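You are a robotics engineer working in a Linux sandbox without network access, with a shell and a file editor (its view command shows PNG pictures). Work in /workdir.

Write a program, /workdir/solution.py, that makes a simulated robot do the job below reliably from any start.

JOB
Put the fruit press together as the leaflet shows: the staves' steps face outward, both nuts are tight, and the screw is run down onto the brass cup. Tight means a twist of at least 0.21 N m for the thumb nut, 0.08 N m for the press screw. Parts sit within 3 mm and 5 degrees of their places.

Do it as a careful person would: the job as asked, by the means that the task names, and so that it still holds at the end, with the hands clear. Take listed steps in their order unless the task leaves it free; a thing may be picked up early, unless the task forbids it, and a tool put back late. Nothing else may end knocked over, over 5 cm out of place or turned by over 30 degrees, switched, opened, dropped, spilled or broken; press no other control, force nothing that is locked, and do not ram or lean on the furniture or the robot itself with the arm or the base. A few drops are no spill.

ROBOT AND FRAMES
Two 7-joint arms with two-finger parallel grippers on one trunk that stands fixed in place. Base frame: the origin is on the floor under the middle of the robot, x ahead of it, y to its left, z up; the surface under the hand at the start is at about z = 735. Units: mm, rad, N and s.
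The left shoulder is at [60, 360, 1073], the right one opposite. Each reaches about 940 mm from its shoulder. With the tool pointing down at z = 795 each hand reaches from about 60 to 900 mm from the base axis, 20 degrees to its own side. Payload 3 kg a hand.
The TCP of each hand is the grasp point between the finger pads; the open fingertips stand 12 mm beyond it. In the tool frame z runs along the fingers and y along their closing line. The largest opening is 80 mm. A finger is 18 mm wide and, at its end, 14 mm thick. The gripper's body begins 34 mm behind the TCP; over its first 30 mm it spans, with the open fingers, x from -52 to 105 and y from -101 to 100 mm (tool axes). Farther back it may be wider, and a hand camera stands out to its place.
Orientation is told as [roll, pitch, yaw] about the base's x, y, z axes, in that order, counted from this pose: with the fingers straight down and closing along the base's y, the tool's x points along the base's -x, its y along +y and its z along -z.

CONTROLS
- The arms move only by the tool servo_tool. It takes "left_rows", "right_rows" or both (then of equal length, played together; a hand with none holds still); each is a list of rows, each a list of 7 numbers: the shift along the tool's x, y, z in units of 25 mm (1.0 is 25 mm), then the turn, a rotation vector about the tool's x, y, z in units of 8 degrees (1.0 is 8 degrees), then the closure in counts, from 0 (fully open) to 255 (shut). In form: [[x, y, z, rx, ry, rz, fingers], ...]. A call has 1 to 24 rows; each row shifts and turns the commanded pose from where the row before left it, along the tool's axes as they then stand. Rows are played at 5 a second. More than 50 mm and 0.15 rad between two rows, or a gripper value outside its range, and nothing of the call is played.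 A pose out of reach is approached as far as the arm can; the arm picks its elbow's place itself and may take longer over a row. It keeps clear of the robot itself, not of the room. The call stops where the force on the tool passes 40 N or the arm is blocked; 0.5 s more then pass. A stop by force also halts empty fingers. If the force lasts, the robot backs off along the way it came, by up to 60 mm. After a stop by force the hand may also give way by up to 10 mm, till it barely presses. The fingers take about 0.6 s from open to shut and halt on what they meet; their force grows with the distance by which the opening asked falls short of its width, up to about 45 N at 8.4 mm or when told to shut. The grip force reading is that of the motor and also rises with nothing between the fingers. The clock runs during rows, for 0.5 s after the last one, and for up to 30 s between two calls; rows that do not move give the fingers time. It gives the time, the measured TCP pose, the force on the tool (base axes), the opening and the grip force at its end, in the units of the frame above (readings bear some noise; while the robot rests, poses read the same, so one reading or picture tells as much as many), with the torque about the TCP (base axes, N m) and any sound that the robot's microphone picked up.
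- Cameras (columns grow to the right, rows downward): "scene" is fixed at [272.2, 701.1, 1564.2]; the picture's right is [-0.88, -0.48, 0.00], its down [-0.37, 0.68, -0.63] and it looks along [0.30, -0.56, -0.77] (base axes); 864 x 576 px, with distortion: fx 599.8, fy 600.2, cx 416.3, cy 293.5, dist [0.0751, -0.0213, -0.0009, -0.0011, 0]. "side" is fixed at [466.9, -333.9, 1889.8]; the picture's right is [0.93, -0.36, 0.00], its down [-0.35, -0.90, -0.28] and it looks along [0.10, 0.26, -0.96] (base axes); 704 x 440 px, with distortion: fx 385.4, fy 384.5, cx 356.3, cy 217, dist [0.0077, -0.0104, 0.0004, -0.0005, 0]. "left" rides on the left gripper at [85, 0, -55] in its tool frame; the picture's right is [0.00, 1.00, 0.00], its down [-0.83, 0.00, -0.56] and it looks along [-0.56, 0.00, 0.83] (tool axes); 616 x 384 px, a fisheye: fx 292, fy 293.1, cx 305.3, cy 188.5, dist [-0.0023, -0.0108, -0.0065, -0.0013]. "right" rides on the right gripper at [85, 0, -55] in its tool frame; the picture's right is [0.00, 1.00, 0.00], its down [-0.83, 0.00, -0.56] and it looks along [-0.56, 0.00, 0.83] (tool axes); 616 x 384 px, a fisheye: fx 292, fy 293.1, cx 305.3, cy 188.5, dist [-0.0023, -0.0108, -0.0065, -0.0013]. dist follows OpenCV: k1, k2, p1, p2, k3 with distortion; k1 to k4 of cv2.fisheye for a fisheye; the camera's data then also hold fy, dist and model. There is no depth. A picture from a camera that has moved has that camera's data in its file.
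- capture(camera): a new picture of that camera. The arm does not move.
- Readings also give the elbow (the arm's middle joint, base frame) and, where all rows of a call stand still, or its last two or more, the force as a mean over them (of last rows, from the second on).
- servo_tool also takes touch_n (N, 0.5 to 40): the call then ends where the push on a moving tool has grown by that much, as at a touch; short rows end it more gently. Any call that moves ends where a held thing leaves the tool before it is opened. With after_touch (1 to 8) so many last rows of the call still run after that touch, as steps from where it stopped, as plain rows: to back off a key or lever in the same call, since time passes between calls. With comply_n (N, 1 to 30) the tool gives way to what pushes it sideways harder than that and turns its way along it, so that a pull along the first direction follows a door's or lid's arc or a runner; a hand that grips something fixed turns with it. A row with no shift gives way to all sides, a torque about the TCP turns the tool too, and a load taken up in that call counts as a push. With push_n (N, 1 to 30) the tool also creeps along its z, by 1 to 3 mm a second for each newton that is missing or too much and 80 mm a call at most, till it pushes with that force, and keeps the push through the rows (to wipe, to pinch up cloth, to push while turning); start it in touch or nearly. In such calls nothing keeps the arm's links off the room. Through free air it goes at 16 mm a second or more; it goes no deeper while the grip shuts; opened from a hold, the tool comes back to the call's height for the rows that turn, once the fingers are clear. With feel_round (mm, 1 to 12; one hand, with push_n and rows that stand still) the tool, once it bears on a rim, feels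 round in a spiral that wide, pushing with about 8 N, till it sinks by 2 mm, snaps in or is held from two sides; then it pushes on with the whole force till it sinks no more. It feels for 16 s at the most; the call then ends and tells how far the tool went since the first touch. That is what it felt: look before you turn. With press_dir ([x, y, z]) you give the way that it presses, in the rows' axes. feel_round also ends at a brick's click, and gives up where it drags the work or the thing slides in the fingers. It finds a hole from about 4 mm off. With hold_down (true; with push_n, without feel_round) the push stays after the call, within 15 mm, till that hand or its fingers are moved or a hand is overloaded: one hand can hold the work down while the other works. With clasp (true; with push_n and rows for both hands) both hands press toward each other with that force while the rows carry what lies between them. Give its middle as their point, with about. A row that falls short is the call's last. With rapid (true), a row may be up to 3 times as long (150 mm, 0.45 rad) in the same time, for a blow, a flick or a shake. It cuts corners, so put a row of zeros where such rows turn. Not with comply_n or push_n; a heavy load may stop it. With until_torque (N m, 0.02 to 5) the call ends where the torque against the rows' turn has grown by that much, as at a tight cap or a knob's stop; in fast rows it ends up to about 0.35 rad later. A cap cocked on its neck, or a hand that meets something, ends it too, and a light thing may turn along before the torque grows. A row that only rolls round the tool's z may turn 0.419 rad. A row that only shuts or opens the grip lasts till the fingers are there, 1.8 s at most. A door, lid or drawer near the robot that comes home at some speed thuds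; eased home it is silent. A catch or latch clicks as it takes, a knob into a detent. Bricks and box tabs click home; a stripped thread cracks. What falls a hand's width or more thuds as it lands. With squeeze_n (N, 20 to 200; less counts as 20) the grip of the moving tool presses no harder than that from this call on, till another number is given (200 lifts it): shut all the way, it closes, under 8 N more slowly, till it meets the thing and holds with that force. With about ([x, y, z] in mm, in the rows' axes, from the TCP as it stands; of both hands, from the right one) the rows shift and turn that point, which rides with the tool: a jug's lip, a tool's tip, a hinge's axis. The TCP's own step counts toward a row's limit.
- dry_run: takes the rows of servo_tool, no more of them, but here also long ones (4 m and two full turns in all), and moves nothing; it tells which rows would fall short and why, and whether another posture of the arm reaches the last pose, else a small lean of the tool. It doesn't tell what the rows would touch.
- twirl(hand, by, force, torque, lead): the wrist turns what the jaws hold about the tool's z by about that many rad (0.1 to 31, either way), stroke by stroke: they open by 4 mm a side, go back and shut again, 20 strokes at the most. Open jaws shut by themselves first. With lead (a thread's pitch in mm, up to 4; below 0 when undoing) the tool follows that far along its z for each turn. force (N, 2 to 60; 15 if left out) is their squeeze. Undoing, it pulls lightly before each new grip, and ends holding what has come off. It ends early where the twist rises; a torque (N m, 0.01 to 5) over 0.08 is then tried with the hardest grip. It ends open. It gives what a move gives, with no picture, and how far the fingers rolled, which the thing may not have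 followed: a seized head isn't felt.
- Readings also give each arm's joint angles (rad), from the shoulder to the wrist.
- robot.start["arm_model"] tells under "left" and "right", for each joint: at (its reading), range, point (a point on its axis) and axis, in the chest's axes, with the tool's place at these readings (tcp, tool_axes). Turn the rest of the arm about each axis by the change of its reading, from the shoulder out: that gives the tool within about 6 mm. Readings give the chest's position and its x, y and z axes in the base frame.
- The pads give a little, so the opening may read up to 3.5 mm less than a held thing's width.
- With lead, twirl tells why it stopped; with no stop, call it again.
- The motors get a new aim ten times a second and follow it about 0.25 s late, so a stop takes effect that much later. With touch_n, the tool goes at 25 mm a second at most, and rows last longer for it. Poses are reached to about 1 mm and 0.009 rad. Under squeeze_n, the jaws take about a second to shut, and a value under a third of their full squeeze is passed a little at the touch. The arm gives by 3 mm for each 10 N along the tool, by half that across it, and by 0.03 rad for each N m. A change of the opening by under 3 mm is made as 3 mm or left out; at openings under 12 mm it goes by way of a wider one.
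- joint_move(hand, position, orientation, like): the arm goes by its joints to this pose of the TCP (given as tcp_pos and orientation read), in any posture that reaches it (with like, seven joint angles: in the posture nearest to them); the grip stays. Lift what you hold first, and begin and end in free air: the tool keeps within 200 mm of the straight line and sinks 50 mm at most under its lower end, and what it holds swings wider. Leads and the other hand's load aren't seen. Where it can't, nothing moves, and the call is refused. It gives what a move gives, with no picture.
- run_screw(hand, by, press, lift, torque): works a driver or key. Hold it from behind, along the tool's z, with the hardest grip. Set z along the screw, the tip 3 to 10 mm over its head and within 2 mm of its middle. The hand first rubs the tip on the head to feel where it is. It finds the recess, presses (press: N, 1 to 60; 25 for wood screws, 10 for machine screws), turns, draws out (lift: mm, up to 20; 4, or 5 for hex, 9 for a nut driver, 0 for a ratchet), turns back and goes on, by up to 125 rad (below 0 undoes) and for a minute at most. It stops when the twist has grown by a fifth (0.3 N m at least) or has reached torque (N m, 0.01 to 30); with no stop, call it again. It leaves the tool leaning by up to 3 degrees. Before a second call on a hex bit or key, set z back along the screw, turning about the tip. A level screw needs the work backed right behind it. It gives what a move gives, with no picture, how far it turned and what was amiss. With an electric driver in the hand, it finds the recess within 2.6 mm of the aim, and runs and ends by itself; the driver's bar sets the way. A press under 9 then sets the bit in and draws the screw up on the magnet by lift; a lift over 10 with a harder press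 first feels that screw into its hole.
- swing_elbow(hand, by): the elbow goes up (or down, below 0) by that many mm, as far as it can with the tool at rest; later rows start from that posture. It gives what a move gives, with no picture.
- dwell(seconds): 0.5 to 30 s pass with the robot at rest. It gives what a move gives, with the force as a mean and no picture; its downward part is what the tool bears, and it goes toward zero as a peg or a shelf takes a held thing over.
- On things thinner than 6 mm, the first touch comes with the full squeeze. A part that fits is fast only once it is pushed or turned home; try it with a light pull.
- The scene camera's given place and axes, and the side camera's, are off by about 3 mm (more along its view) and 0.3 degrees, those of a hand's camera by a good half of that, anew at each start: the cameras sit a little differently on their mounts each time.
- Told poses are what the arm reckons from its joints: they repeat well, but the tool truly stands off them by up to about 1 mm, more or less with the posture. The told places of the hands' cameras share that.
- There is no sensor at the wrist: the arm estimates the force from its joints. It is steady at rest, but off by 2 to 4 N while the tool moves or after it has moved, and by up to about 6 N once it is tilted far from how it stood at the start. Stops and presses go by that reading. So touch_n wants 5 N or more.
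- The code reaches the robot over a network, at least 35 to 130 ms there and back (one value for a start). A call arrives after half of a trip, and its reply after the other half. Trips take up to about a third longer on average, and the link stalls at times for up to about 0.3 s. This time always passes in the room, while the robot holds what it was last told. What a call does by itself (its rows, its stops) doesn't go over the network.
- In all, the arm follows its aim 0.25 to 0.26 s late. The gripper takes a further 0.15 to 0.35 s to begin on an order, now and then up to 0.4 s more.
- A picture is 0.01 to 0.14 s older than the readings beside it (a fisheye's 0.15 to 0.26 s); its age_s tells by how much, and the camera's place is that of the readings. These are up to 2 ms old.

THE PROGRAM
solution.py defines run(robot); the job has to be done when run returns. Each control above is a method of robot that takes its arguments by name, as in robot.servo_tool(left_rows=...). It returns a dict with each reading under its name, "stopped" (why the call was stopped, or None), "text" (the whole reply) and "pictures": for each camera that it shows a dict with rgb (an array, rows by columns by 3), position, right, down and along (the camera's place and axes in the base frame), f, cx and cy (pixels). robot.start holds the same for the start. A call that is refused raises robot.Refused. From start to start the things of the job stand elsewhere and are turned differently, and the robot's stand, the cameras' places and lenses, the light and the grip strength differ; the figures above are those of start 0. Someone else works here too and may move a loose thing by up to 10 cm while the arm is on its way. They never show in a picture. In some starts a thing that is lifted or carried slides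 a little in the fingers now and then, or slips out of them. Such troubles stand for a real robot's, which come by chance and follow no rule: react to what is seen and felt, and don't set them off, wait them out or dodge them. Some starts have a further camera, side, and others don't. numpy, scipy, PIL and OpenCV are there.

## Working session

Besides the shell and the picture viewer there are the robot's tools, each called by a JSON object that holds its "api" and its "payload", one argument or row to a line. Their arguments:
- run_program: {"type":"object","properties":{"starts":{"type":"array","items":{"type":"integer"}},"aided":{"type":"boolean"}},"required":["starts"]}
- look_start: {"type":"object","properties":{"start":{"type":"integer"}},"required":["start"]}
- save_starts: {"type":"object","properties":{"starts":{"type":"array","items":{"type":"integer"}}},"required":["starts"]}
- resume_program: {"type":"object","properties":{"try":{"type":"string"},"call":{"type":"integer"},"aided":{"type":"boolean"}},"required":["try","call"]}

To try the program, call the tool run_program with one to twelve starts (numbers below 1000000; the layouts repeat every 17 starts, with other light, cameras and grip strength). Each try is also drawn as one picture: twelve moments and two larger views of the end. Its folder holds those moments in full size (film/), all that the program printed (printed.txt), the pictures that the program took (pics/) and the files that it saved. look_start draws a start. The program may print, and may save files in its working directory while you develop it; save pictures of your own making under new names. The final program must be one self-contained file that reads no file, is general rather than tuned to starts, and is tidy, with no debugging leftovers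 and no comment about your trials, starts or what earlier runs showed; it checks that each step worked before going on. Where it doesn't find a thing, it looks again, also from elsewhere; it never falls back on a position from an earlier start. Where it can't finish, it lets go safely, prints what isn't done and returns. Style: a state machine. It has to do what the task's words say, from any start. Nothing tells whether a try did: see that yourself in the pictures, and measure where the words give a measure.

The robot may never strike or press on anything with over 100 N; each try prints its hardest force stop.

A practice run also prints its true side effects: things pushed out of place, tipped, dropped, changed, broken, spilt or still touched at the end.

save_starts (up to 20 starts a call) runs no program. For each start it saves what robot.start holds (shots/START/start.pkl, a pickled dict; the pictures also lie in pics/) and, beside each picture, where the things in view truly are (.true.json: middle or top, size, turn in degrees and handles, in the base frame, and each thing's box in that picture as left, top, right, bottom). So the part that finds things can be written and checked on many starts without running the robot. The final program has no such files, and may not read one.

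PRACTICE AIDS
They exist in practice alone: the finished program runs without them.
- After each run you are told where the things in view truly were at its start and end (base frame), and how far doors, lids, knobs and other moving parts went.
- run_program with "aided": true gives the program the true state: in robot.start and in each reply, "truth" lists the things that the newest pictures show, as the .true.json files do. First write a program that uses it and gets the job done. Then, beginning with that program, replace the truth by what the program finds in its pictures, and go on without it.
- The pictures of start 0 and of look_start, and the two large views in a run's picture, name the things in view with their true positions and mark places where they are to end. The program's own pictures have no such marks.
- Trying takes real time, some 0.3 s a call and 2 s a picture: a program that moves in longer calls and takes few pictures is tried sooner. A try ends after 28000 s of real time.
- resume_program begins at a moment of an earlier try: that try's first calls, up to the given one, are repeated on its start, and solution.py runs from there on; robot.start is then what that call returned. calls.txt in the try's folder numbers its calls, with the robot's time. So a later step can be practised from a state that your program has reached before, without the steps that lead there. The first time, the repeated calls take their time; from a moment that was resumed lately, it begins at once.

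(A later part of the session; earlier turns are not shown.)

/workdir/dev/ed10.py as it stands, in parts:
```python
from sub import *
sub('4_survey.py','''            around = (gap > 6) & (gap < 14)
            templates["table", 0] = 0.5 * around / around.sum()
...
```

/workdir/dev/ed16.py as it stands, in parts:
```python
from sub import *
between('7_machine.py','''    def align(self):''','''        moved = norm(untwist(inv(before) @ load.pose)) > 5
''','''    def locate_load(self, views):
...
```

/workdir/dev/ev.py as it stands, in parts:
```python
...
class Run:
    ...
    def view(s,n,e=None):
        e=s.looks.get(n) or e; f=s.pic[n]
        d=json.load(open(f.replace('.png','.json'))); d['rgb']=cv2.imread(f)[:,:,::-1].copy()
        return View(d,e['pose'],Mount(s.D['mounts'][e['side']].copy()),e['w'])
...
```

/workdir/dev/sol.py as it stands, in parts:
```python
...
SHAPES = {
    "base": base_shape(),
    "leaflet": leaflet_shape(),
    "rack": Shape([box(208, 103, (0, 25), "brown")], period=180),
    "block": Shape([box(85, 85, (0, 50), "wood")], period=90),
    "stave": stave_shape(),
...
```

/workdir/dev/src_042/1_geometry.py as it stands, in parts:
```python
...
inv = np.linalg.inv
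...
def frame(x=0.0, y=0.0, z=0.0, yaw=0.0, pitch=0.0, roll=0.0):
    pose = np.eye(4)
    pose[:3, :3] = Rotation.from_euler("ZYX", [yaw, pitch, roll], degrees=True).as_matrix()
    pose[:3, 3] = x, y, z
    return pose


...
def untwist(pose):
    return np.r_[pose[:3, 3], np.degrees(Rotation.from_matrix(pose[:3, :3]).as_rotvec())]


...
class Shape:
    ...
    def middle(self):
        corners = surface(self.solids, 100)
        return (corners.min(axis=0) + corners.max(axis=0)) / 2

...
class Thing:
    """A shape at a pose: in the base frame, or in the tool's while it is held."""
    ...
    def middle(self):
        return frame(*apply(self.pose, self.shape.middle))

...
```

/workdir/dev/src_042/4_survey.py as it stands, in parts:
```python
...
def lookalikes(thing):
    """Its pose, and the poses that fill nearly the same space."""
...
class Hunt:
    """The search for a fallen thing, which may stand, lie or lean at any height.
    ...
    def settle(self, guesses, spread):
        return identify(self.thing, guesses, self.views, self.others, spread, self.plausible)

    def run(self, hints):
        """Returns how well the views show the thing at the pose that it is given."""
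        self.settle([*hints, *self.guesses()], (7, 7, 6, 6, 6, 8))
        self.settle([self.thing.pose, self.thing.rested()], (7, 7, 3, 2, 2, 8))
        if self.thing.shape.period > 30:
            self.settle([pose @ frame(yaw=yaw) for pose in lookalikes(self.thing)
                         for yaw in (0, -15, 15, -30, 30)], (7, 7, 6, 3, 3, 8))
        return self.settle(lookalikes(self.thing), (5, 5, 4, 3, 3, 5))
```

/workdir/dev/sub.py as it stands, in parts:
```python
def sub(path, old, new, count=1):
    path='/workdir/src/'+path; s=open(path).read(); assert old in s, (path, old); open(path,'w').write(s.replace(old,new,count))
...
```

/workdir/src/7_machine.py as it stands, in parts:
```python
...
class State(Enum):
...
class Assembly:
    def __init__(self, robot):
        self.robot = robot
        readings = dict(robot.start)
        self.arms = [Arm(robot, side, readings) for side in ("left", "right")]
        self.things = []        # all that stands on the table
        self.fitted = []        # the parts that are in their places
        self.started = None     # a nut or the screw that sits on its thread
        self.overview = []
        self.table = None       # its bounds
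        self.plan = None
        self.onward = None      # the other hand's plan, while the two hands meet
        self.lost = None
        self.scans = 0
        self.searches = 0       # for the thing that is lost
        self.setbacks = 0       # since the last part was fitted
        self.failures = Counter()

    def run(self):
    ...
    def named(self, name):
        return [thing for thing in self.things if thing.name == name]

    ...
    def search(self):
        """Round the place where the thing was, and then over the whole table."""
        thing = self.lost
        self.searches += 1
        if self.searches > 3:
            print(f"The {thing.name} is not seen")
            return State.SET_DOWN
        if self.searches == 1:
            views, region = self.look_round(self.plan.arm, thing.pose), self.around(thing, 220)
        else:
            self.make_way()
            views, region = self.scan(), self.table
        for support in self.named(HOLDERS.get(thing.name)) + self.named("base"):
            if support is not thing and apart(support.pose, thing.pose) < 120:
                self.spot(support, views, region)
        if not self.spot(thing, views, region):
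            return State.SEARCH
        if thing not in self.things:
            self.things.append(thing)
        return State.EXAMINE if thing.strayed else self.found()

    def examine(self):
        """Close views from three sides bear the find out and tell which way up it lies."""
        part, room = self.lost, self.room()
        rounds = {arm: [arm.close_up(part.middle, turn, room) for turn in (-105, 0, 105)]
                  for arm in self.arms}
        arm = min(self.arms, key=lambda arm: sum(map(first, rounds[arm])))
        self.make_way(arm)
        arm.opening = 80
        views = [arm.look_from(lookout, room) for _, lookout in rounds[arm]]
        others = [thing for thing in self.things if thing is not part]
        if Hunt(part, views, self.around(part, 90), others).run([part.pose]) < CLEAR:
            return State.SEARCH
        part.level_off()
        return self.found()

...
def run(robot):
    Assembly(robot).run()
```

View /workdir/out/a.png

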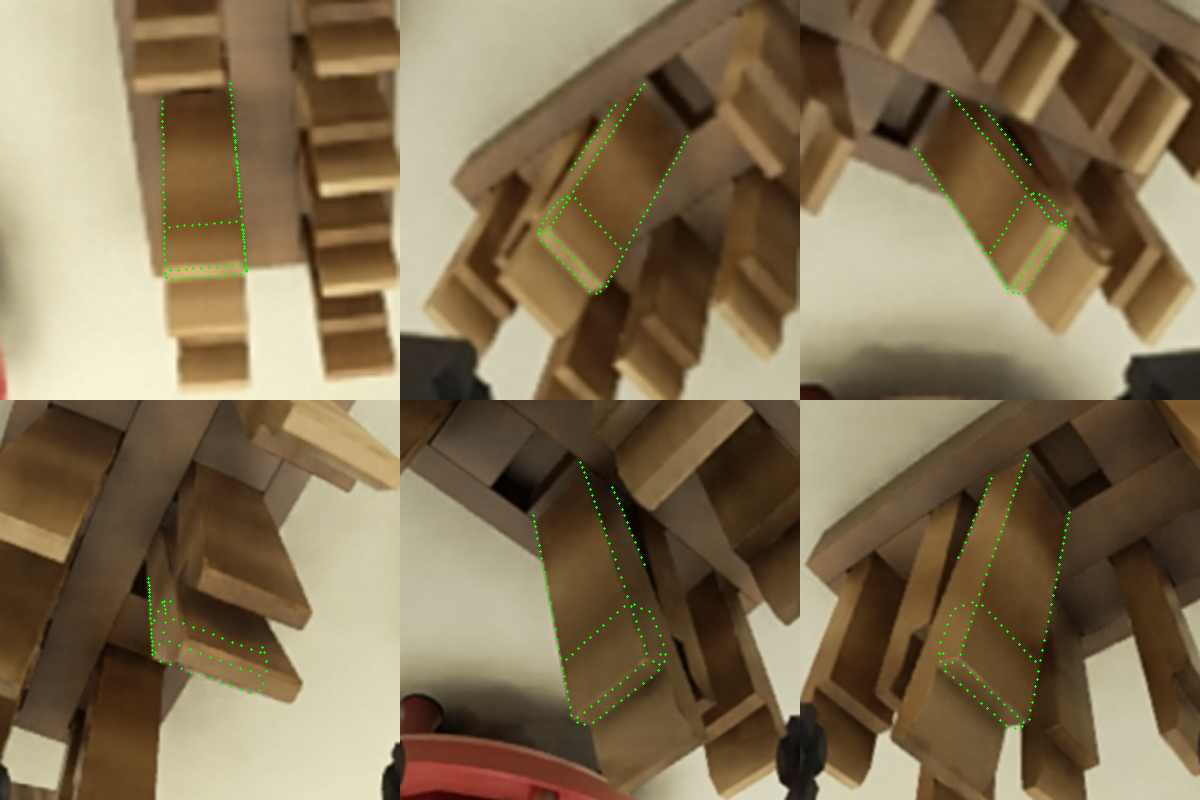

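```bash
cd /workdir/dev; python3 - <<'E'
from sub import *
f='4_survey.py'
sub(f,'''        if self.thing.shape.period > 30:
            self.settle([pose @ frame(yaw=yaw) for pose in lookalikes(self.thing)
                         for yaw in (0, -15, 15, -30, 30)], (7, 7, 6, 3, 3, 8))
''','''        moves = [frame(yaw=yaw) for yaw in (0, -15, 15, -30, 30)]
        if self.thing.name == "stave":      # its long edges match anywhere along their line
            moves += [frame(z=z) for z in (-20, -10, 10, 20)]
        if self.thing.shape.period > 30:
            self.settle([pose @ move for pose in lookalikes(self.thing) for move in moves],
                        (7, 7, 6, 3, 3, 8))
''')
f='7_machine.py'
sub(f,'''        self.lost = None
        self.scans = 0
''','''        self.lost = None
        self.last_seen = None   # its pose before the search began
        self.mislaid = []       # parts to look for again once the others of their kind are fitted
        self.scans = 0
''')
sub(f,'''        self.started = None
        for part, seat in''','''        if not parts:
            self.lost, self.searches = self.mislaid.pop(), 0
            return State.SEARCH
        self.started = None
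        for part, seat in''')
sub(f,'''            print(f"The {thing.name} is not seen")
            return State.SET_DOWN
        if self.searches == 1:
''','''            print(f"The {thing.name} is not seen")
            return self.put_off()
        if self.searches == 1:
            self.last_seen = thing.pose
''')
sub(f,'''    def examine(self):
''','''    def put_off(self):
        """Leave the search for later, if there are others of the lost part's kind to fit."""
        part, self.lost = self.lost, None
        if all(other is part or other in self.fitted for other in self.named(part.name)):
            return State.SET_DOWN
        self.things = [thing for thing in self.things if thing is not part]
        part.pose = self.last_seen
        self.mislaid.append(part)
        return State.CHOOSE

    def examine(self):
''')
E
cd ..; ./build.sh; cd dev; grep -n "period" ../src/1_geometry.py | head -3; cat > g12.py <<'E'
from h1 import *
import time
runs=sorted(glob.glob('/workdir/runs/04[02]_start*')+glob.glob('/workdir/runs/039_start*'))
todo=[]
for d in runs:
    if 'HUNT' in open(d+'/log.txt').read():
        R=Run(d.split('/')[-1]); todo+=[(R,e) for e in R.events if e.get('hunt') and e['name']=='stave' and len(e['n'])<5][:2]
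for R,e in todo[int(sys.argv[1])::2]:
    views=[R.view(n) for n in e['n']]; others=[Thing(a,SHAPES[a],p) for a,p in e['things']]
    t=Thing('stave',SHAPES['stave'],e['after']); t0=time.time()
    r=Hunt(t,views,e['region'],others).run([e['after']] if len(views)==3 else [])
    print(R.dir[14:],e['n'][0],'%.2f -> %.2f'%(e['m'],r),t.middle[:3,3].round(),untwist(inv(e['after'])@t.pose).round(),'%.0fs'%(time.time()-t0),flush=True)
E
time (OMP_NUM_THREADS=1 python3 g12.py 0 > /tmp/a0 & OMP_NUM_THREADS=1 python3 g12.py 1 > /tmp/a1; wait); cat /tmp/a0 /tmp/a1 | sort | sed -E 's/ +/ /g'
```

```text
94:def wrap(angle, period=360.0):
95:    return (angle + period / 2) % period - period / 2
231:    period: float = 360.0       # the turn that leaves it alike; 0 for a round thing
039_start101 146 0.69 -> 0.69 [450. 98. 766.] [ 0. 0. -0. 0. -0. 0.] 31s
039_start101 154 0.58 -> 0.58 [451. 98. 767.] [ 0. -0. 0. -0. -0. -0.] 29s
039_start87 180 0.66 -> 0.67 [602. 178. 768.] [-0. -0. 0. 0. 0. -0.] 33s
039_start87 191 0.49 -> 0.50 [602. 179. 768.] [-0. 0. 0. 0. 0. 0.] 32s
042_start117 118 0.69 -> 0.69 [442. 120. 766.] [ 0. 0. 0. -0. -0. 0.] 34s
042_start117 126 0.58 -> 0.58 [442. 121. 769.] [ 0. 0. 0. -0. 0. 0.] 30s
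042_start128 35 0.45 -> 0.69 [577. 199. 811.] [ 1. 0. 17. 1. 0. -180.] 33s
042_start128 43 0.32 -> 0.42 [577. 200. 811.] [ 0. 0. 17. -1. -0. 180.] 31s
real	2m12.811s
user	4m7.990s
sys	0m1.669s
```

```bash
cd /workdir && ls && ls dev src && cat build.sh && wc -l src/*
```

```text
build.sh
dev
log.txt
out
pics
runs
shots
solution.py
src
start0
dev:
a0.txt
a1.txt
b1.py
c1.py
c2.py
c3.py
c4.py
c5.py
c6.py
cal.pkl
cal0.pkl
cam.py
col.py
cp1.py
d1.py
data.py
dbg.py
dv.py
e1.py
e2.py
e3.py
e4.py
e5.py
e6.py
e7.py
e8.py
ed1.py
ed10.py
ed11.py
ed12.py
ed13.py
ed14.py
ed15.py
ed16.py
ed2.py
ed3.py
ed4.py
ed5.py
ed6.py
ed7.py
ed8.py
ed9.py
el.py
el2.py
ev.py
f1.py
f2.py
f3.py
f4.py
f5.py
fa.py
fa2.py
fit.py
fit2.py
fitdim.py
found.pkl
found0.pkl
found1.pkl
g1.py
g10.py
g11.py
g12.py
g2.py
g3.py
g4.py
g5.py
g6.py
g7.py
g8.py
g9.py
h0.txt
h0_old.txt
h1.py
h1.txt
h1_old.txt
h2.py
h3.py
h4.py
hb.py
hb2.py
hg.py
hg2.py
hunt_all.py
hunted0.pkl
hunted1.pkl
ik.py
k1.py
k2.py
k3.py
l1.py
leaf.py
lean.py
lg.sh
list.py
m0r.npy
mm.py
mont.py
mot.py
n1.py
o1.py
only_staves.py
only_top.py
p1.py
p2.py
p3.py
p4.py
p5.py
p6.py
r0.txt
r1.txt
raw.py
resume.py
rs.py
s1.py
sc.py
sol.py
src_020
src_022
src_026
src_027
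src_030
src_036
src_038
src_039
src_040
src_042
src_pre_rescue
sub.py
t.py
t1.py
t2.py
t5.py
t_beam.py
t_drop.py
t_meet.py
t_scatter.py
tab.py
tt.py
tt2.py
tt3.py
tt4.py
tt5.py
tz.sh
v1.py
view.py
w1.py
w10.py
w11.py
w12.py
w13.py
w2.py
w3.py
w4.py
w5.py
w6.py
w7.py
w8.py
w9.py
wr.pkl
wr.py
wr2.py
wr3.py
wr4.py
wr5.py
wr6.py
wr7.py
wr8.py

src:
1_geometry.py
2_shapes.py
3_vision.py
4_survey.py
5_arms.py
6_plans.py
7_machine.py
#!/bin/bash
cd /workdir && cat src/[0-9]_*.py > dev/sol.py && if [ -n "$1" ]; then cat dev/sol.py $2 > solution.py; fi
   273 src/1_geometry.py
   107 src/2_shapes.py
   221 src/3_vision.py
   289 src/4_survey.py
   369 src/5_arms.py
   285 src/6_plans.py
   742 src/7_machine.py
  2286 total
```

```bash
cd /workdir && cat src/7_machine.py | sed -n 1,420p
```

```text
# ---------------------------------------------------------------- the state machine

class State(Enum):
    SURVEY = auto()         # look the table over
    CALIBRATE = auto()      # fit each hand's camera on the base
    CHOOSE = auto()         # plan the next move
    REACH = auto()          # go above the part and measure it
    GRASP = auto()
    CARRY = auto()
    ALIGN = auto()          # measure the part in the fingers and the place that takes it
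    DRAG = auto()           # out of a corner, a fallen part that the fingers can't get round
    OFFER = auto()          # hold out a part that had fallen over to the other hand
    TAKE_OVER = auto()
    LAY_DOWN = auto()       # in the open, a fallen part that can't be handed over as it is held
    INSERT = auto()
    TIGHTEN = auto()        # a nut
    DRIVE = auto()          # the screw
    RELEASE = auto()
    CHECK = auto()          # that the part sits in its place
    RECOVER = auto()        # after a step that did not work
    SEARCH = auto()         # for a thing that is not where it was
    EXAMINE = auto()        # a fallen part, from close by
    INSPECT = auto()        # the finished press
    SET_DOWN = auto()       # what is still held when the job can't be finished
    GIVE_UP = auto()
    DONE = auto()


LAST_RESORTS = {State.INSPECT: State.DONE, State.SET_DOWN: State.GIVE_UP, State.GIVE_UP: State.DONE}
INVENTORY = {"base": 1, "leaflet": 1, "rack": 1, "screw": 1, "beam": 1, "wide hoop": 1,
             "narrow hoop": 1, "plate": 1, "cup": 1, "nut": 2}
HOLDERS = {"stave": "rack", "screw": "block"}
LOOKOUTS = [(660, 140, 1110, 10), (440, 140, 1130, 15),     # x, sideways, z and tilt
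            (440, -140, 1130, 15), (660, -140, 1110, 10)]
SWAYS = ([frame(pitch=turn) for turn in (0, -6, 6, -12, 12)] + [frame(yaw=-8), frame(yaw=8)]
         + [frame(roll=turn) for turn in (-7, 7, -13, 13)])
SLIDES = [frame(x, 0, z) @ sway for x in (0, -6, 6) for z in (0, -6, 6, 12) for sway in SWAYS]
SEEN = 0.25             # the least match that counts as seeing a thing
CLEAR = 0.35            # the least that counts where it is the best of many guesses
SURE = 0.55             # a match that needs no wider search
STANDOFF = 160.0        # from where a hand goes straight in to take a part from the other one
TOLERANCE = 4.0         # the 3 mm that a part may be off, and the error of measuring it
NUT_PITCH = 1.25
SCREW_PITCH = 4.0
TIGHT = 0.3             # N m, aimed at for the nuts and the screw
NUT_TWIST = 0.25        # N m, the least that will do where the fingers slide on a nut's ribs


class Assembly:
    def __init__(self, robot):
        self.robot = robot
        readings = dict(robot.start)
        self.arms = [Arm(robot, side, readings) for side in ("left", "right")]
        self.things = []        # all that stands on the table
        self.fitted = []        # the parts that are in their places
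        self.started = None     # a nut or the screw that sits on its thread
        self.overview = []
        self.table = None       # its bounds
        self.plan = None
        self.onward = None      # the other hand's plan, while the two hands meet
        self.lost = None
        self.last_seen = None   # its pose before the search began
        self.mislaid = []       # parts to look for again once the others of their kind are fitted
        self.scans = 0
        self.searches = 0       # for the thing that is lost
        self.setbacks = 0       # since the last part was fitted
        self.failures = Counter()

    def run(self):
        state = State.SURVEY
        while state is not State.DONE:
            try:
                state = getattr(self, state.name.lower())()
            except Exception as trouble:    # a setback, a refused call or anything unforeseen
                print(f"{state.name}: {trouble}")
                self.setbacks += 1
                retry = State.RECOVER if self.plan else State.SURVEY
                state = LAST_RESORTS.get(state, retry if self.setbacks < 12 else State.SET_DOWN)

    # What is known

    def named(self, name):
        return [thing for thing in self.things if thing.name == name]

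    def room(self):
        return Room(self.things)

    def around(self, thing, reach):
        """The bounds of the table within that reach of the thing."""
        middle = thing.middle[:2, 3, None].clip(*self.table.T[..., None])
        return (middle + (-reach, reach)).clip(*self.table.T[..., None])

    def open_steps(self):
        """The leaflet's steps that are still to do, each with its free seats."""
        steps = []
        for step in STEPS:
            taken = [part.pose for part in self.fitted if part.name == step.name]
            seats = [seat for seat in step.seats if not any(
                apart(self.named(step.host)[0].pose @ seat, pose) < 15 for pose in taken)]
            if seats:
                steps.append(replace(step, seats=seats))
        return steps

    def penalty(self, arm, grip):
        busy = self.plan.arm if self.plan else self.arms[0]
        return 3 * self.failures[arm, grip.kind or grip] + 1.5 * (arm is not busy)

    def blame(self, plan):
        self.failures[plan.arm, plan.grip.kind or plan.grip] += 1

    def locate(self, thing, views, spread, sigma=None, guesses=None):
        """Measure a thing from each guess at its pose, and keep the best if it is seen there.

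        Returns the match.
        """
        before = thing.pose
        others = [other for other in self.things if other is not thing]
        rated = []
        for thing.pose in guesses or [before]:
            rated.append((measure(thing, views, spread, others, sigma), thing.pose))
        match, pose = max(rated, key=first)
        thing.pose = pose if match >= SEEN else before
        for part in self.fitted if thing.name == "base" else []:
            part.pose = thing.pose @ inv(before) @ part.pose
        return match

    def locate_standing(self, thing, views, reach):
        """Measure a thing that stands within that reach of where it is thought to be."""
        if thing.strayed:
            return self.locate(thing, views, (3, 3, 3, 3, 3, 3), (1.5, 1.5, 1.5, 1, 1, 1))
        turns = {"stave": (0, 180), "nut": (0, 10, -10)}.get(thing.name, [0])
        reach = min(reach, 3) if thing.name == "stave" else reach
        return self.locate(thing, views, (reach, reach, 0, 0, 0, 6 if thing.shape.period else 0),
                           guesses=[thing.pose @ frame(yaw=turn) for turn in turns])

    def find(self, chart, name, count):
        shape = FULL_RACK if name == "rack" else SHAPES[name]
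        turns = np.arange(-60, 61, 2) if name == "leaflet" else None
        for thing in chart.find(name, self.things, count, shape, turns):
            thing.shape = SHAPES[name]
            self.things.append(thing)
            if name == "rack":
                for slot in SLOTS:
                    self.things.append(Thing("stave", SHAPES["stave"], thing.pose @ slot))
            if name == "screw":
                self.things.append(Thing("block", SHAPES["block"], thing.pose))

    def make_way(self, arm=None):
        for other in self.arms:
            if other is not arm:
                other.park(self.room())

    def lose(self, thing, how="is not where it was"):
        self.lost, self.searches = thing, 0
        return Setback(f"the {thing.name} {how}")

    # Getting ready

    def scan(self):
        """Views of the whole table; each further round is taken from other places."""
        stage = self.scans % 3
        self.scans += 1
        back, aside = 35 * stage, 15 * stage * (-1) ** stage
        views = []
        for x, y, z, tilt in LOOKOUTS:
            move_together(self.arms, [hand_frame(x - back, y + 290 * arm.sign, z, aside, tilt)
                                      for arm in self.arms])
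            views += [arm.look() for arm in self.arms]
        return views

    def survey(self):
        self.overview += self.scan()
        for arm in self.arms:
            calibrate(arm.mount, [view for view in self.overview if view.mount is arm.mount])
        chart = Chart(self.overview)
        self.table = chart.table()
        for arm, edge in zip(self.arms, self.table[1, ::-1]):
            arm.rest[1, 3] = arm.sign * np.clip(arm.sign * edge, 440, 560)
        for name, count in INVENTORY.items():
            if len(self.named(name)) < count:
                self.find(chart, name, count - len(self.named(name)))
        missing = [name for name, count in INVENTORY.items() if len(self.named(name)) < count]
        if not missing:
            return State.CALIBRATE
        print("Not seen:", ", ".join(missing))
        return State.SURVEY if self.scans < 3 else State.GIVE_UP

    def calibrate(self):
        base, = self.named("base")
        for arm in reversed(self.arms):
            self.make_way(arm)
            views = [view for view in self.overview if view.mount is arm.mount]
            for turn, opening in ((-75 * arm.sign, 50), (75 * arm.sign, 28)):
                arm.opening = opening
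                lookout = arm.facing(base.pose) @ frame(-90, yaw=turn) @ hand_frame(-60, 0, 253)
                views.append(arm.look_from(lookout, self.room()))
            calibrate(arm.mount, views, base)
        for thing in self.things[1:]:
            self.locate_standing(thing, self.overview, 8 if thing.name == "block" else 3)
        return State.CHOOSE

    # Fitting a part

    def choose(self):
        steps = self.open_steps()
        if not steps:
            return State.INSPECT
        step = steps[0]
        host, = self.named(step.host)
        parts = [part for part in self.named(step.name) if part not in self.fitted]
        if not parts:
            self.lost, self.searches = self.mislaid.pop(), 0
            return State.SEARCH
        self.started = None
        for part, seat in itertools.product(parts, step.seats if step.thread else []):
            if apart(part.pose, host.pose @ seat) < 5 and lean(part.pose) < 10:
                self.started, parts = part, [part]
                step = replace(step, seats=[seat], grips=[g for g in step.grips if g.upright])
        fallen = [part for part in parts if lean(part.pose) > 25]
        standing = [part for part in parts if part not in fallen]
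        in_the_way = any(apart(part.middle, host.pose) < 115 for part in fallen)
        plan = None
        if standing:
            plan = (self.plan_rescue(fallen, HARD if in_the_way else EASY)
                    or make_plan(step, standing, host, self.things, self.arms, self.penalty))
        if not self.started and (not plan or plan.grip.cost >= POOR):
            plan = self.plan_rescue(parts, HARD) or plan
        if not plan:
            print(f"No hand can bring the {step.name} to its place")
            return State.GIVE_UP
        self.plan = plan
        return State.REACH

    def reach(self):
        plan, arm, part = self.plan, self.plan.arm, self.plan.part
        self.make_way(arm)
        arm.opening = plan.step.opening
        pick = part.pose @ plan.grip.approach
        arm.travel(shifted(pick, 45 * UP), self.room())
        if self.locate_standing(part, [arm.look()], 6) < SEEN:
            raise self.lose(part)
        if plan.host is not TABLETOP and not plan.step.thread and plan.fulfilled():
            return State.CHECK
        if differ(pick, part.pose @ plan.grip.approach, 5, 20):
            raise Setback(f"the {part.name} stands otherwise than planned")
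        if self.setbacks < 4 and not arm.can_carry(pick, plan.target @ plan.grip.approach):
            arm.park(self.room())
            raise Setback(f"the {arm.side} arm would fall short with the {part.name}")
        return State.DRAG if plan.dragging else State.GRASP

    def grasp(self):
        plan, arm, part = self.plan, self.plan.arm, self.plan.part
        pick = part.pose @ plan.grip.approach
        left = arm.lower(pick, touch=8)
        if self.locate_standing(part, [arm.look()], 3) < SEEN:
            raise self.lose(part)
        if left > 4 or differ(pick, part.pose @ plan.grip.approach, 4, 20):
            raise Setback(f"the fingers did not get round the {part.name}")
        arm.grip(0)
        if abs(arm.opening - plan.step.width) > 4:
            raise Setback(f"the fingers did not close on the {part.name}")
        self.things.remove(part)
        plan.take_up()
        if plan.passing:
            self.draw_out()
            plan.seat = part.pose = self.held_pose()
            part.strayed = True
        return self.screwing() if part is self.started else State.CARRY

    def turn_back(self):
        self.plan = self.plan.reversed(self.room(), self.table)

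    def seated_pose(self):
        """The tool's pose once the part that it holds is in its seat."""
        return self.plan.target @ self.plan.grip.pose @ inv(self.plan.arm.load.pose)

    def held_pose(self):
        return self.plan.arm.pose @ self.plan.arm.load.pose @ inv(self.plan.grip.pose)

    def carry(self):
        arm = self.plan.arm
        arm.move(shifted(arm.pose, 24 * UP), step=8)
        arm.check_load()
        arm.travel(shifted(self.seated_pose(), (self.plan.step.depth + 8) * UP), self.room())
        if self.plan.host is TABLETOP and self.plan.part.strayed:
            return State.OFFER if self.plan.passing else State.LAY_DOWN
        return State.ALIGN

    def locate_load(self, views):
        """Measure the part in the fingers; at any sign that it has slid, from many guesses."""
        load = self.plan.arm.load
        before = load.pose
        match = self.locate(load, views, (3, 0.5, 3, 1, 3, 1), (1.5, 0.3, 1, 0.6, 1.5, 0.6))
        near = load.pose
        if match < SURE or self.plan.tries or norm(untwist(inv(before) @ near)) > 2.5:
            spread, sigma = (3, 1.5, 3, 3, 3, 4), (1.5, 1, 1.5, 1.5, 1.5, 2)
            slid = self.locate(load, views, spread, sigma, [before @ slide for slide in SLIDES])
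            if slid > max(match + 0.05, CLEAR):
                return slid
            load.pose = near
        return match

    def align(self):
        """Two views, so that the part in the fingers is seen against two backgrounds."""
        plan, arm, load = self.plan, self.plan.arm, self.plan.arm.load
        views, before = [arm.look()], load.pose
        aside = plan.step.aside * plan.target[:3, 1]
        arm.arch(shifted(arm.pose @ frame(8, 8), aside), self.room())
        views.append(arm.look())
        match = self.locate_load(views)
        moved = norm(untwist(inv(before) @ load.pose)) > 5
        fingers = finger_points(plan.step.width + 4)
        blocked = moved and arm.cost(self.seated_pose(), fingers, self.room()) == math.inf
        if plan.putting_back:
            load.pose = before if blocked else load.pose
            return State.INSERT
        if match < SEEN:
            raise Setback(f"the {load.name} is not seen in the fingers")
        base, = self.named("base")
        for thing in [base] if plan.host is base else [base, plan.host]:
            self.locate(thing, views, (6, 6, 0, 0, 0, 4))
        if self.locate(plan.host, views, (2, 2, 1, 0, 0, 2), (0.8, 0.8, 0.5, 0, 0, 0.5)) < SEEN:
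            raise self.lose(plan.host)
        if blocked:
            self.turn_back()
        if blocked or moved and not (plan.tries and match >= SURE):
            raise Setback(f"the {load.name} has slid in the fingers")
        return State.INSERT

    def insert(self):
        plan, arm, step = self.plan, self.plan.arm, self.plan.step
        goal, depth = shifted(self.seated_pose(), step.thread * UP), step.depth - step.thread
        if arm.lower(shifted(goal, (depth + 4) * UP), touch=10) < 3:
            if 2 < arm.lower(goal, touch=6, beyond=4) < depth + 4:
                arm.press([arm.pose] * 2, 8, feel_round=3)
                arm.check_load()
        short = arm.pose[2, 3] - goal[2, 3] > step.settles
        if short and (plan.host is not TABLETOP or plan.tries < 2):
            raise Setback(f"the {step.name} did not go in")
        if step.thread:
            self.started = plan.part
        return self.screwing() if step.thread and plan.grip.upright else State.RELEASE

    def let_go(self):
        plan, arm = self.plan, self.plan.arm
        if arm.load:
            plan.part.pose, arm.load = self.held_pose(), None
            self.things.append(plan.part)
        arm.grip(plan.step.opening)
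        top = arm.above(shifted(arm.pose, 45 * UP), self.room())
        start = shifted(arm.pose, 16 * UP)
        arm.play(straight(arm.pose, start, 8) + straight(start, top) + [top] * 2)

    def release(self):
        self.let_go()
        if self.plan.host is not TABLETOP:
            return State.CHECK
        self.plan.part.pose = self.plan.seat
        return State.CHOOSE

    def check(self):
        plan, part = self.plan, self.plan.part
        above = plan.step.thread if self.started else 0
        pose = frame(*part.pose[:2, 3], plan.target[2, 3] + above, heading(part.pose))
        turns = {"nut": (0, 10, -10), "screw": range(-40, 41, 8)}.get(part.name, [0])
        tip = 0 if plan.step.thread else 1
        spread, sigma = (3, 3, 3, 2 * tip, 2 * tip, 5), (1, 1, 1, tip, tip, 2)
        guesses = [pose @ frame(yaw=turn) for turn in turns]
        if self.locate(part, [plan.arm.look()], spread, sigma, guesses) < SEEN:
            raise self.lose(part)
        if not plan.fulfilled(above):
            raise self.lose(part, "does not sit in its place")
        if not self.started:
            self.fitted.append(part)
            self.setbacks = 0
        return State.CHOOSE

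    # A part that has fallen over

    def plan_onward(self, plan):
        """How the other hand would take the plan's part and fit it, or None.

        The pose of that plan's part is told in the tool frame of the hand that gives it.
        """
        taker, = (arm for arm in self.arms if arm is not plan.arm)
        step = self.open_steps()[0]
        part = replace(plan.part, pose=frame(*taker.rest[:3, 3], taker.easy_yaw(taker.rest)))
        hand = Thing("hand", hand_shape(plan.step.width), part.pose @ plan.grip.pose)
        things = [thing for thing in self.things if thing is not plan.part] + [hand]
        onward = make_plan(step, [part], *self.named(step.host), things, [taker], self.penalty)
        part.pose = inv(hand.pose) @ part.pose
        return onward

    def plan_rescue(self, parts, limit):
        """The easiest way, under that cost, to pick up one of the parts for the other hand.

        Failing that, one that at least brings it to a better place.
        """
        best = None
        for part, arm in itertools.product((p for p in parts if p.name in HOLDS), self.arms):
            room = Room([thing for thing in self.things if thing is not part])
            rescue = Rescue(part, arm, room, self.table)
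            drags = rescue.drags() if limit > EASY else []
            for cost, plan in itertools.chain(rescue.pickups(), drags):
                if cost < limit:
                    cost += self.penalty(arm, plan.grip)
                    cost += 25 if plan.passing and not self.plan_onward(plan) else 0
                if cost < limit:
                    limit, best = cost, plan
        return best

    def drag(self):
        plan, arm, part = self.plan, self.plan.arm, self.plan.part
        if abs(arm.lower(part.pose @ plan.grip.pose, touch=6, beyond=6)) > 5:
            raise Setback(f"the fingertips did not come down on the {part.name}")
        start = shifted(arm.pose, -2.5 * UP)
        end = shifted(start, (plan.seat - part.pose)[:3, 3] * (1, 1, 0))
        arm.play([start] * 2 + straight(start, end, 6) + [end], touch_n=20)
        part.pose, part.strayed = shifted(part.pose, (arm.pose - start)[:3, 3] * (1, 1, 0)), True
        raise Setback(f"the {part.name} had to be dragged out of a corner")
```

```bash
cd /workdir && cat src/7_machine.py | sed -n 420,760p
```

```text
        raise Setback(f"the {part.name} had to be dragged out of a corner")

    def draw_out(self):
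        """Pull the part out from under the base's tray, if it lies partly there."""
        arm, (base,) = self.plan.arm, self.named("base")
        points = apply(inv(base.pose) @ arm.pose, surface(arm.load.solids(), 8))
        under = 122 - norm(points[points[:, 2] < 30, :2], axis=1).min(initial=122)
        if under > 0:
            outward = (arm.pose - base.pose)[:3, 3] * (1, 1, 0)
            arm.move(shifted(arm.pose, 2 * UP + 1.2 * under * unit(outward)), 5, touch_n=8)

    def offer(self):
        giver, onward = self.plan.arm, self.plan_onward(self.plan)
        if not onward:
            self.turn_back()
            raise Setback(f"the other hand can't take the {giver.load.name}")
        self.make_way()
        self.onward, taker, part = onward, onward.arm, onward.part
        in_hand = giver.load.pose @ part.pose
        giver.swing(meeting(giver, in_hand @ onward.grip.pose))
        part.pose = giver.pose @ in_hand
        taker.grip(onward.step.opening)
        taker.swing(part.pose @ onward.grip.pose @ frame(z=-STANDOFF))
        return State.TAKE_OVER

    def take_over(self):
        plan, onward = self.plan, self.onward
        giver, taker, part = plan.arm, onward.arm, onward.part
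        expected, views = part.pose, []
        for short in (frame(-10, 12, -75), frame(z=-45)):
            if taker.move(expected @ onward.grip.pose @ short, 20):
                raise Setback(f"the {taker.side} arm was stopped on its way")
            views.append(taker.look())
        giver.check_load()
        fingers = [Thing("fingers", finger_shape(giver.opening), giver.pose)]
        identify(part, lookalikes(part), views, fingers, (7, 7, 7, 7, 7, 7))
        if identify(part, lookalikes(part), views, fingers, (4, 4, 4, 3, 3, 3)) < SEEN:
            raise Setback(f"the {part.name} is not seen in the other hand")
        if differ(expected @ onward.grip.pose, part.pose @ onward.grip.pose, 10, 20):
            pick = plan.seat @ plan.grip.pose
            plan.grip = replace(plan.grip, pose=inv(part.pose) @ giver.pose)
            plan.seat = plan.part.pose = pick @ inv(plan.grip.pose)
            plan.take_up()
            raise Setback(f"the {part.name} is held otherwise than thought")
        if taker.move(part.pose @ onward.grip.pose, 5, touch_n=8):
            raise Setback(f"the fingers did not get round the {part.name}")
        taker.grip(0)
        if abs(taker.opening - onward.step.width) > 4:
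            taker.grip(onward.step.opening)
            raise Setback(f"the fingers did not close on the {part.name}")
        self.plan, giver.load = onward, None
        onward.take_up()
        part.pose = frame(*plan.part.pose[:2, 3], TABLE, heading(onward.target))
        giver.grip(plan.step.opening)
        self.withdraw()
        return State.CARRY

    def withdraw(self):
        """End a meeting of the hands; the empty one leaves first."""
        for arm in sorted(self.arms, key=lambda arm: bool(arm.load)) if self.onward else []:
            if not arm.load:
                arm.move(arm.pose @ frame(z=-STANDOFF), 16)
            arm.swing(arm.rest)
        self.onward = None

    def lay_down(self):
        self.plan.arm.lower(self.seated_pose(), touch=6, beyond=25)
        self.let_go()
        return self.look_again(State.EXAMINE)

    # Threads

    def screwing(self):
        return State.TIGHTEN if self.plan.part.name == "nut" else State.DRIVE

    def wring(self, free, enough):
        """Turn on in small steps till the twist, less that of the free wrist, is enough.

        Returns the twist that two readings bear out, or a single one that is twice as much.
        """
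        twists = [0.0, 0.0]
        while len(twists) < 26 and self.plan.arm.wound > -150 and twists[-2] < enough:
            twist_now = self.plan.arm.feel_twist(1.6) - free
            twists = sorted(twists + [twist_now] * (2 if twist_now > 0.6 else 1))
        return twists[-2]

    def tight(self, twist_reached):
        print(f"The {self.plan.part.name} is tight: {twist_reached:.2f} N m")
        self.started = None
        return State.RELEASE

    def tighten(self):
        arm = self.plan.arm
        for _ in range(6):
            if not arm.call("twirl", hand=arm.side, by=31, lead=NUT_PITCH, torque=TIGHT):
                continue
            arm.opening = self.plan.step.opening
            if arm.wound < -90:
                arm.play(arm.rolls(-90, 20))
            free = np.mean([arm.feel_twist(1.6) for _ in range(5)][1:])
            arm.grip(0)
            reached = self.wring(free, 1.5 * TIGHT)
            if reached > NUT_TWIST:
                return self.tight(reached)
        raise Setback("the nut does not come tight")

    def drive(self):
        """Half a turn at a time; the fingers go back over the top of the bar.

        While the screw should still be clear of the cup, only a much harder twist is believed.
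        """
        plan, arm = self.plan, self.plan.arm
        hold = hand_frame(*arm.pose[:3, 3], heading(arm.pose @ FINGERS_DOWN))
        bottom = self.seated_pose()[2, 3]
        free = [arm.feel_twist(2) for _ in range(4)][1:]
        for _ in range(18):
            while arm.wound > -80:
                near = hold[2, 3] - bottom < 4.5
                stopped = arm.press(arm.rolls(min(arm.wound + 90, 96 if near else 200),
                                              4 if near else 15), 4, until_torque=0.25)
                enough = TIGHT if near else 2 * TIGHT
                reached = self.wring(np.median(free), enough) if stopped else 0
                if reached >= enough:
                    return self.tight(reached)
            free.append(arm.reading("ft_torque")[2])
            turned = (heading(hold @ inv(arm.pose)) + 20) % 360 - 20
            hold = shifted(hold @ frame(yaw=turned - 180), -SCREW_PITCH * turned / 360 * UP)
            arm.grip(plan.step.width + 10)
            arm.play([shifted(arm.pose, 24 * UP)] * 2)
            arm.play(arm.rolls(-180, 20))
            arm.lower(hold, touch=8)
            arm.grip(0)
            if abs(arm.opening - plan.step.width) > 4:
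                break
        raise Setback("the screw does not come down onto the cup")

    # When something has gone wrong

    def recover(self):
        plan, arm = self.plan, self.plan.arm
        plan.tries += 1
        if arm.load and arm.opening < 3 and not self.started:
            plan.part.pose, arm.load = self.held_pose(), None
            self.lose(plan.part)
        if self.onward:
            self.blame(self.onward)
            self.withdraw()
        if arm.load and not self.started:
            if self.lost:
                return State.SEARCH
            if plan.tries > (1 if plan.passing else 3) and not plan.putting_back:
                self.blame(plan)
                self.turn_back()
            return State.CARRY
        self.blame(plan)
        self.let_go()
        if self.lost:
            return State.SEARCH
        if self.started:
            return State.CHOOSE
        if plan.part.strayed:
            return self.look_again(State.EXAMINE)
        return State.CHOOSE if self.setbacks % 3 else self.look_again(State.SEARCH)

    def look_again(self, state):
        self.lost, self.searches = self.plan.part, 0
        return state

    def look_round(self, arm, centre):
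        """A view from where the hand is, and three of the table about that pose."""
        views = [arm.look()]
        self.make_way(arm)
        if not arm.load:
            arm.opening = 80
        if arm.splayed:
            arm.park(self.room())
        for turn in (0, 60, -60):
            lookout = arm.facing(centre) @ frame(-60, yaw=turn) @ hand_frame(-40, 0, 280, 0, 10)
            views.append(arm.look_from(lookout, self.room()))
        return views

    def homes(self, thing):
        """The free places that would hold the thing upright, or nearly so."""
        name, poses, (step, *_) = thing.name, [], self.open_steps()
        if name == step.name:
            turns = range(0, thing.shape.period, 12) if step.thread else [0]
            poses += [self.named(step.host)[0].pose @ seat @ frame(z=z, yaw=yaw) for yaw in turns
                      for seat in step.seats for z in np.arange(0, step.thread + 1, 5)]
        if name == "stave":
            poses += [self.named("rack")[0].pose @ slot @ frame(pitch=pitch)
                      for slot in SLOTS for pitch in (0, 8, -8)]
            poses += [pose @ frame(yaw=180) for pose in poses]
        if name == "screw":
            poses += [self.named("block")[0].pose @ frame(yaw=yaw) for yaw in range(0, 180, 12)]
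        others = [other for other in self.named(name) if other is not thing]
        return [pose for pose in poses if all(apart(pose, other.pose) > 9 for other in others)]

    def riders(self, thing):
        """The parts that stand on or in the thing, each with its pose in the thing's frame."""
        riders = {}
        for part in self.things:
            support = "base" if part.pose[2, 3] > TABLE + 30 else HOLDERS.get(part.name)
            if thing.name == support and not part.strayed and apart(part.pose, thing.pose) < 110:
                riders[part] = inv(thing.pose) @ part.pose
        return riders

    def spot(self, thing, views, region):
        """Find the thing in one of its homes or in the region; returns whether it was found."""
        before, riders = thing.pose, self.riders(thing)
        guesses = [] if thing.strayed else [before]
        guesses += [pose for pose in self.homes(thing) if apart(pose, before) < 120]
        reach = 8 if thing.name == "base" else 3
        rise = 3 if thing.name in ("nut", "screw") else 0
        spread = (reach, reach, rise, 0, 0, 6 if thing.shape.period else 0)
        if guesses and self.locate(thing, views, spread, guesses=guesses) > CLEAR:
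            self.locate(thing, views, spread)
            thing.strayed = False
        else:
            others = [other for other in self.things if other is not thing and other not in riders]
            upright = [found.pose for found in Chart(views, region).find(thing.name, others)]
            if any(step.name == thing.name for step in STEPS) and thing not in self.fitted:
                thing.strayed = True
                seen = Hunt(thing, views, region, others).run(upright) > SEEN
            elif seen := bool(upright):
                turn = wrap(heading(upright[0]) - heading(before), thing.shape.period or 360)
                thing.pose = frame(*upright[0][:3, 3], heading(before) + turn)
            if not seen:
                thing.pose = before
                return False
        for rider, place in riders.items():
            rider.pose = thing.pose @ place
        return True

    def search(self):
        """Round the place where the thing was, and then over the whole table."""
        thing = self.lost
        self.searches += 1
        if self.searches > 3:
            print(f"The {thing.name} is not seen")
            return self.put_off()
        if self.searches == 1:
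            self.last_seen = thing.pose
            views, region = self.look_round(self.plan.arm, thing.pose), self.around(thing, 220)
        else:
            self.make_way()
            views, region = self.scan(), self.table
        for support in self.named(HOLDERS.get(thing.name)) + self.named("base"):
            if support is not thing and apart(support.pose, thing.pose) < 120:
                self.spot(support, views, region)
        if not self.spot(thing, views, region):
            return State.SEARCH
        if thing not in self.things:
            self.things.append(thing)
        return State.EXAMINE if thing.strayed else self.found()

    def put_off(self):
        """Leave the search for later, if there are others of the lost part's kind to fit."""
        part, self.lost = self.lost, None
        if all(other is part or other in self.fitted for other in self.named(part.name)):
            return State.SET_DOWN
        self.things = [thing for thing in self.things if thing is not part]
        part.pose = self.last_seen
        self.mislaid.append(part)
        return State.CHOOSE

    def examine(self):
        """Close views from three sides bear the find out and tell which way up it lies."""
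        part, room = self.lost, self.room()
        rounds = {arm: [arm.close_up(part.middle, turn, room) for turn in (-105, 0, 105)]
                  for arm in self.arms}
        arm = min(self.arms, key=lambda arm: sum(map(first, rounds[arm])))
        self.make_way(arm)
        arm.opening = 80
        views = [arm.look_from(lookout, room) for _, lookout in rounds[arm]]
        others = [thing for thing in self.things if thing is not part]
        if Hunt(part, views, self.around(part, 90), others).run([part.pose]) < CLEAR:
            return State.SEARCH
        part.level_off()
        return self.found()

    def found(self):
        print(f"Found the {self.lost.name} again")
        self.lost = None
        return State.CARRY if self.plan.arm.load else State.CHOOSE

    # The end

    def inspect(self):
        """Look the parts over once more, but for the staves, which the hoops now hold and hide."""
        base, = self.named("base")
        arm = self.plan.arm
        views = self.look_round(arm, base.pose)
        self.make_way()
        self.locate_standing(base, views, 3)
        amiss = []
        for part in self.fitted[len(POCKETS):]:
            before = part.pose
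            match = self.locate(part, views, (3, 3, 3, 0, 0, 0))
            if match >= SEEN and norm((part.pose - before)[:3, 3]) > TOLERANCE:
                amiss.append(part.name)
        print("Out of place: " + ", ".join(amiss) if amiss else "The press is put together")
        return State.DONE

    def set_down(self):
        self.withdraw()
        if self.plan and self.plan.arm.load and not self.started:
            self.turn_back()
            self.carry()
            self.plan.arm.lower(self.seated_pose(), touch=6, beyond=25)
        return State.GIVE_UP

    def give_up(self):
        fitted = Counter(part.name for part in self.fitted)
        missing = [step.name for step in STEPS if fitted[step.name] < len(step.seats)]
        print("Not done:", ", ".join(missing))
        if self.plan:
            self.let_go()
        self.make_way()
        return State.DONE


def run(robot):
    Assembly(robot).run()
```

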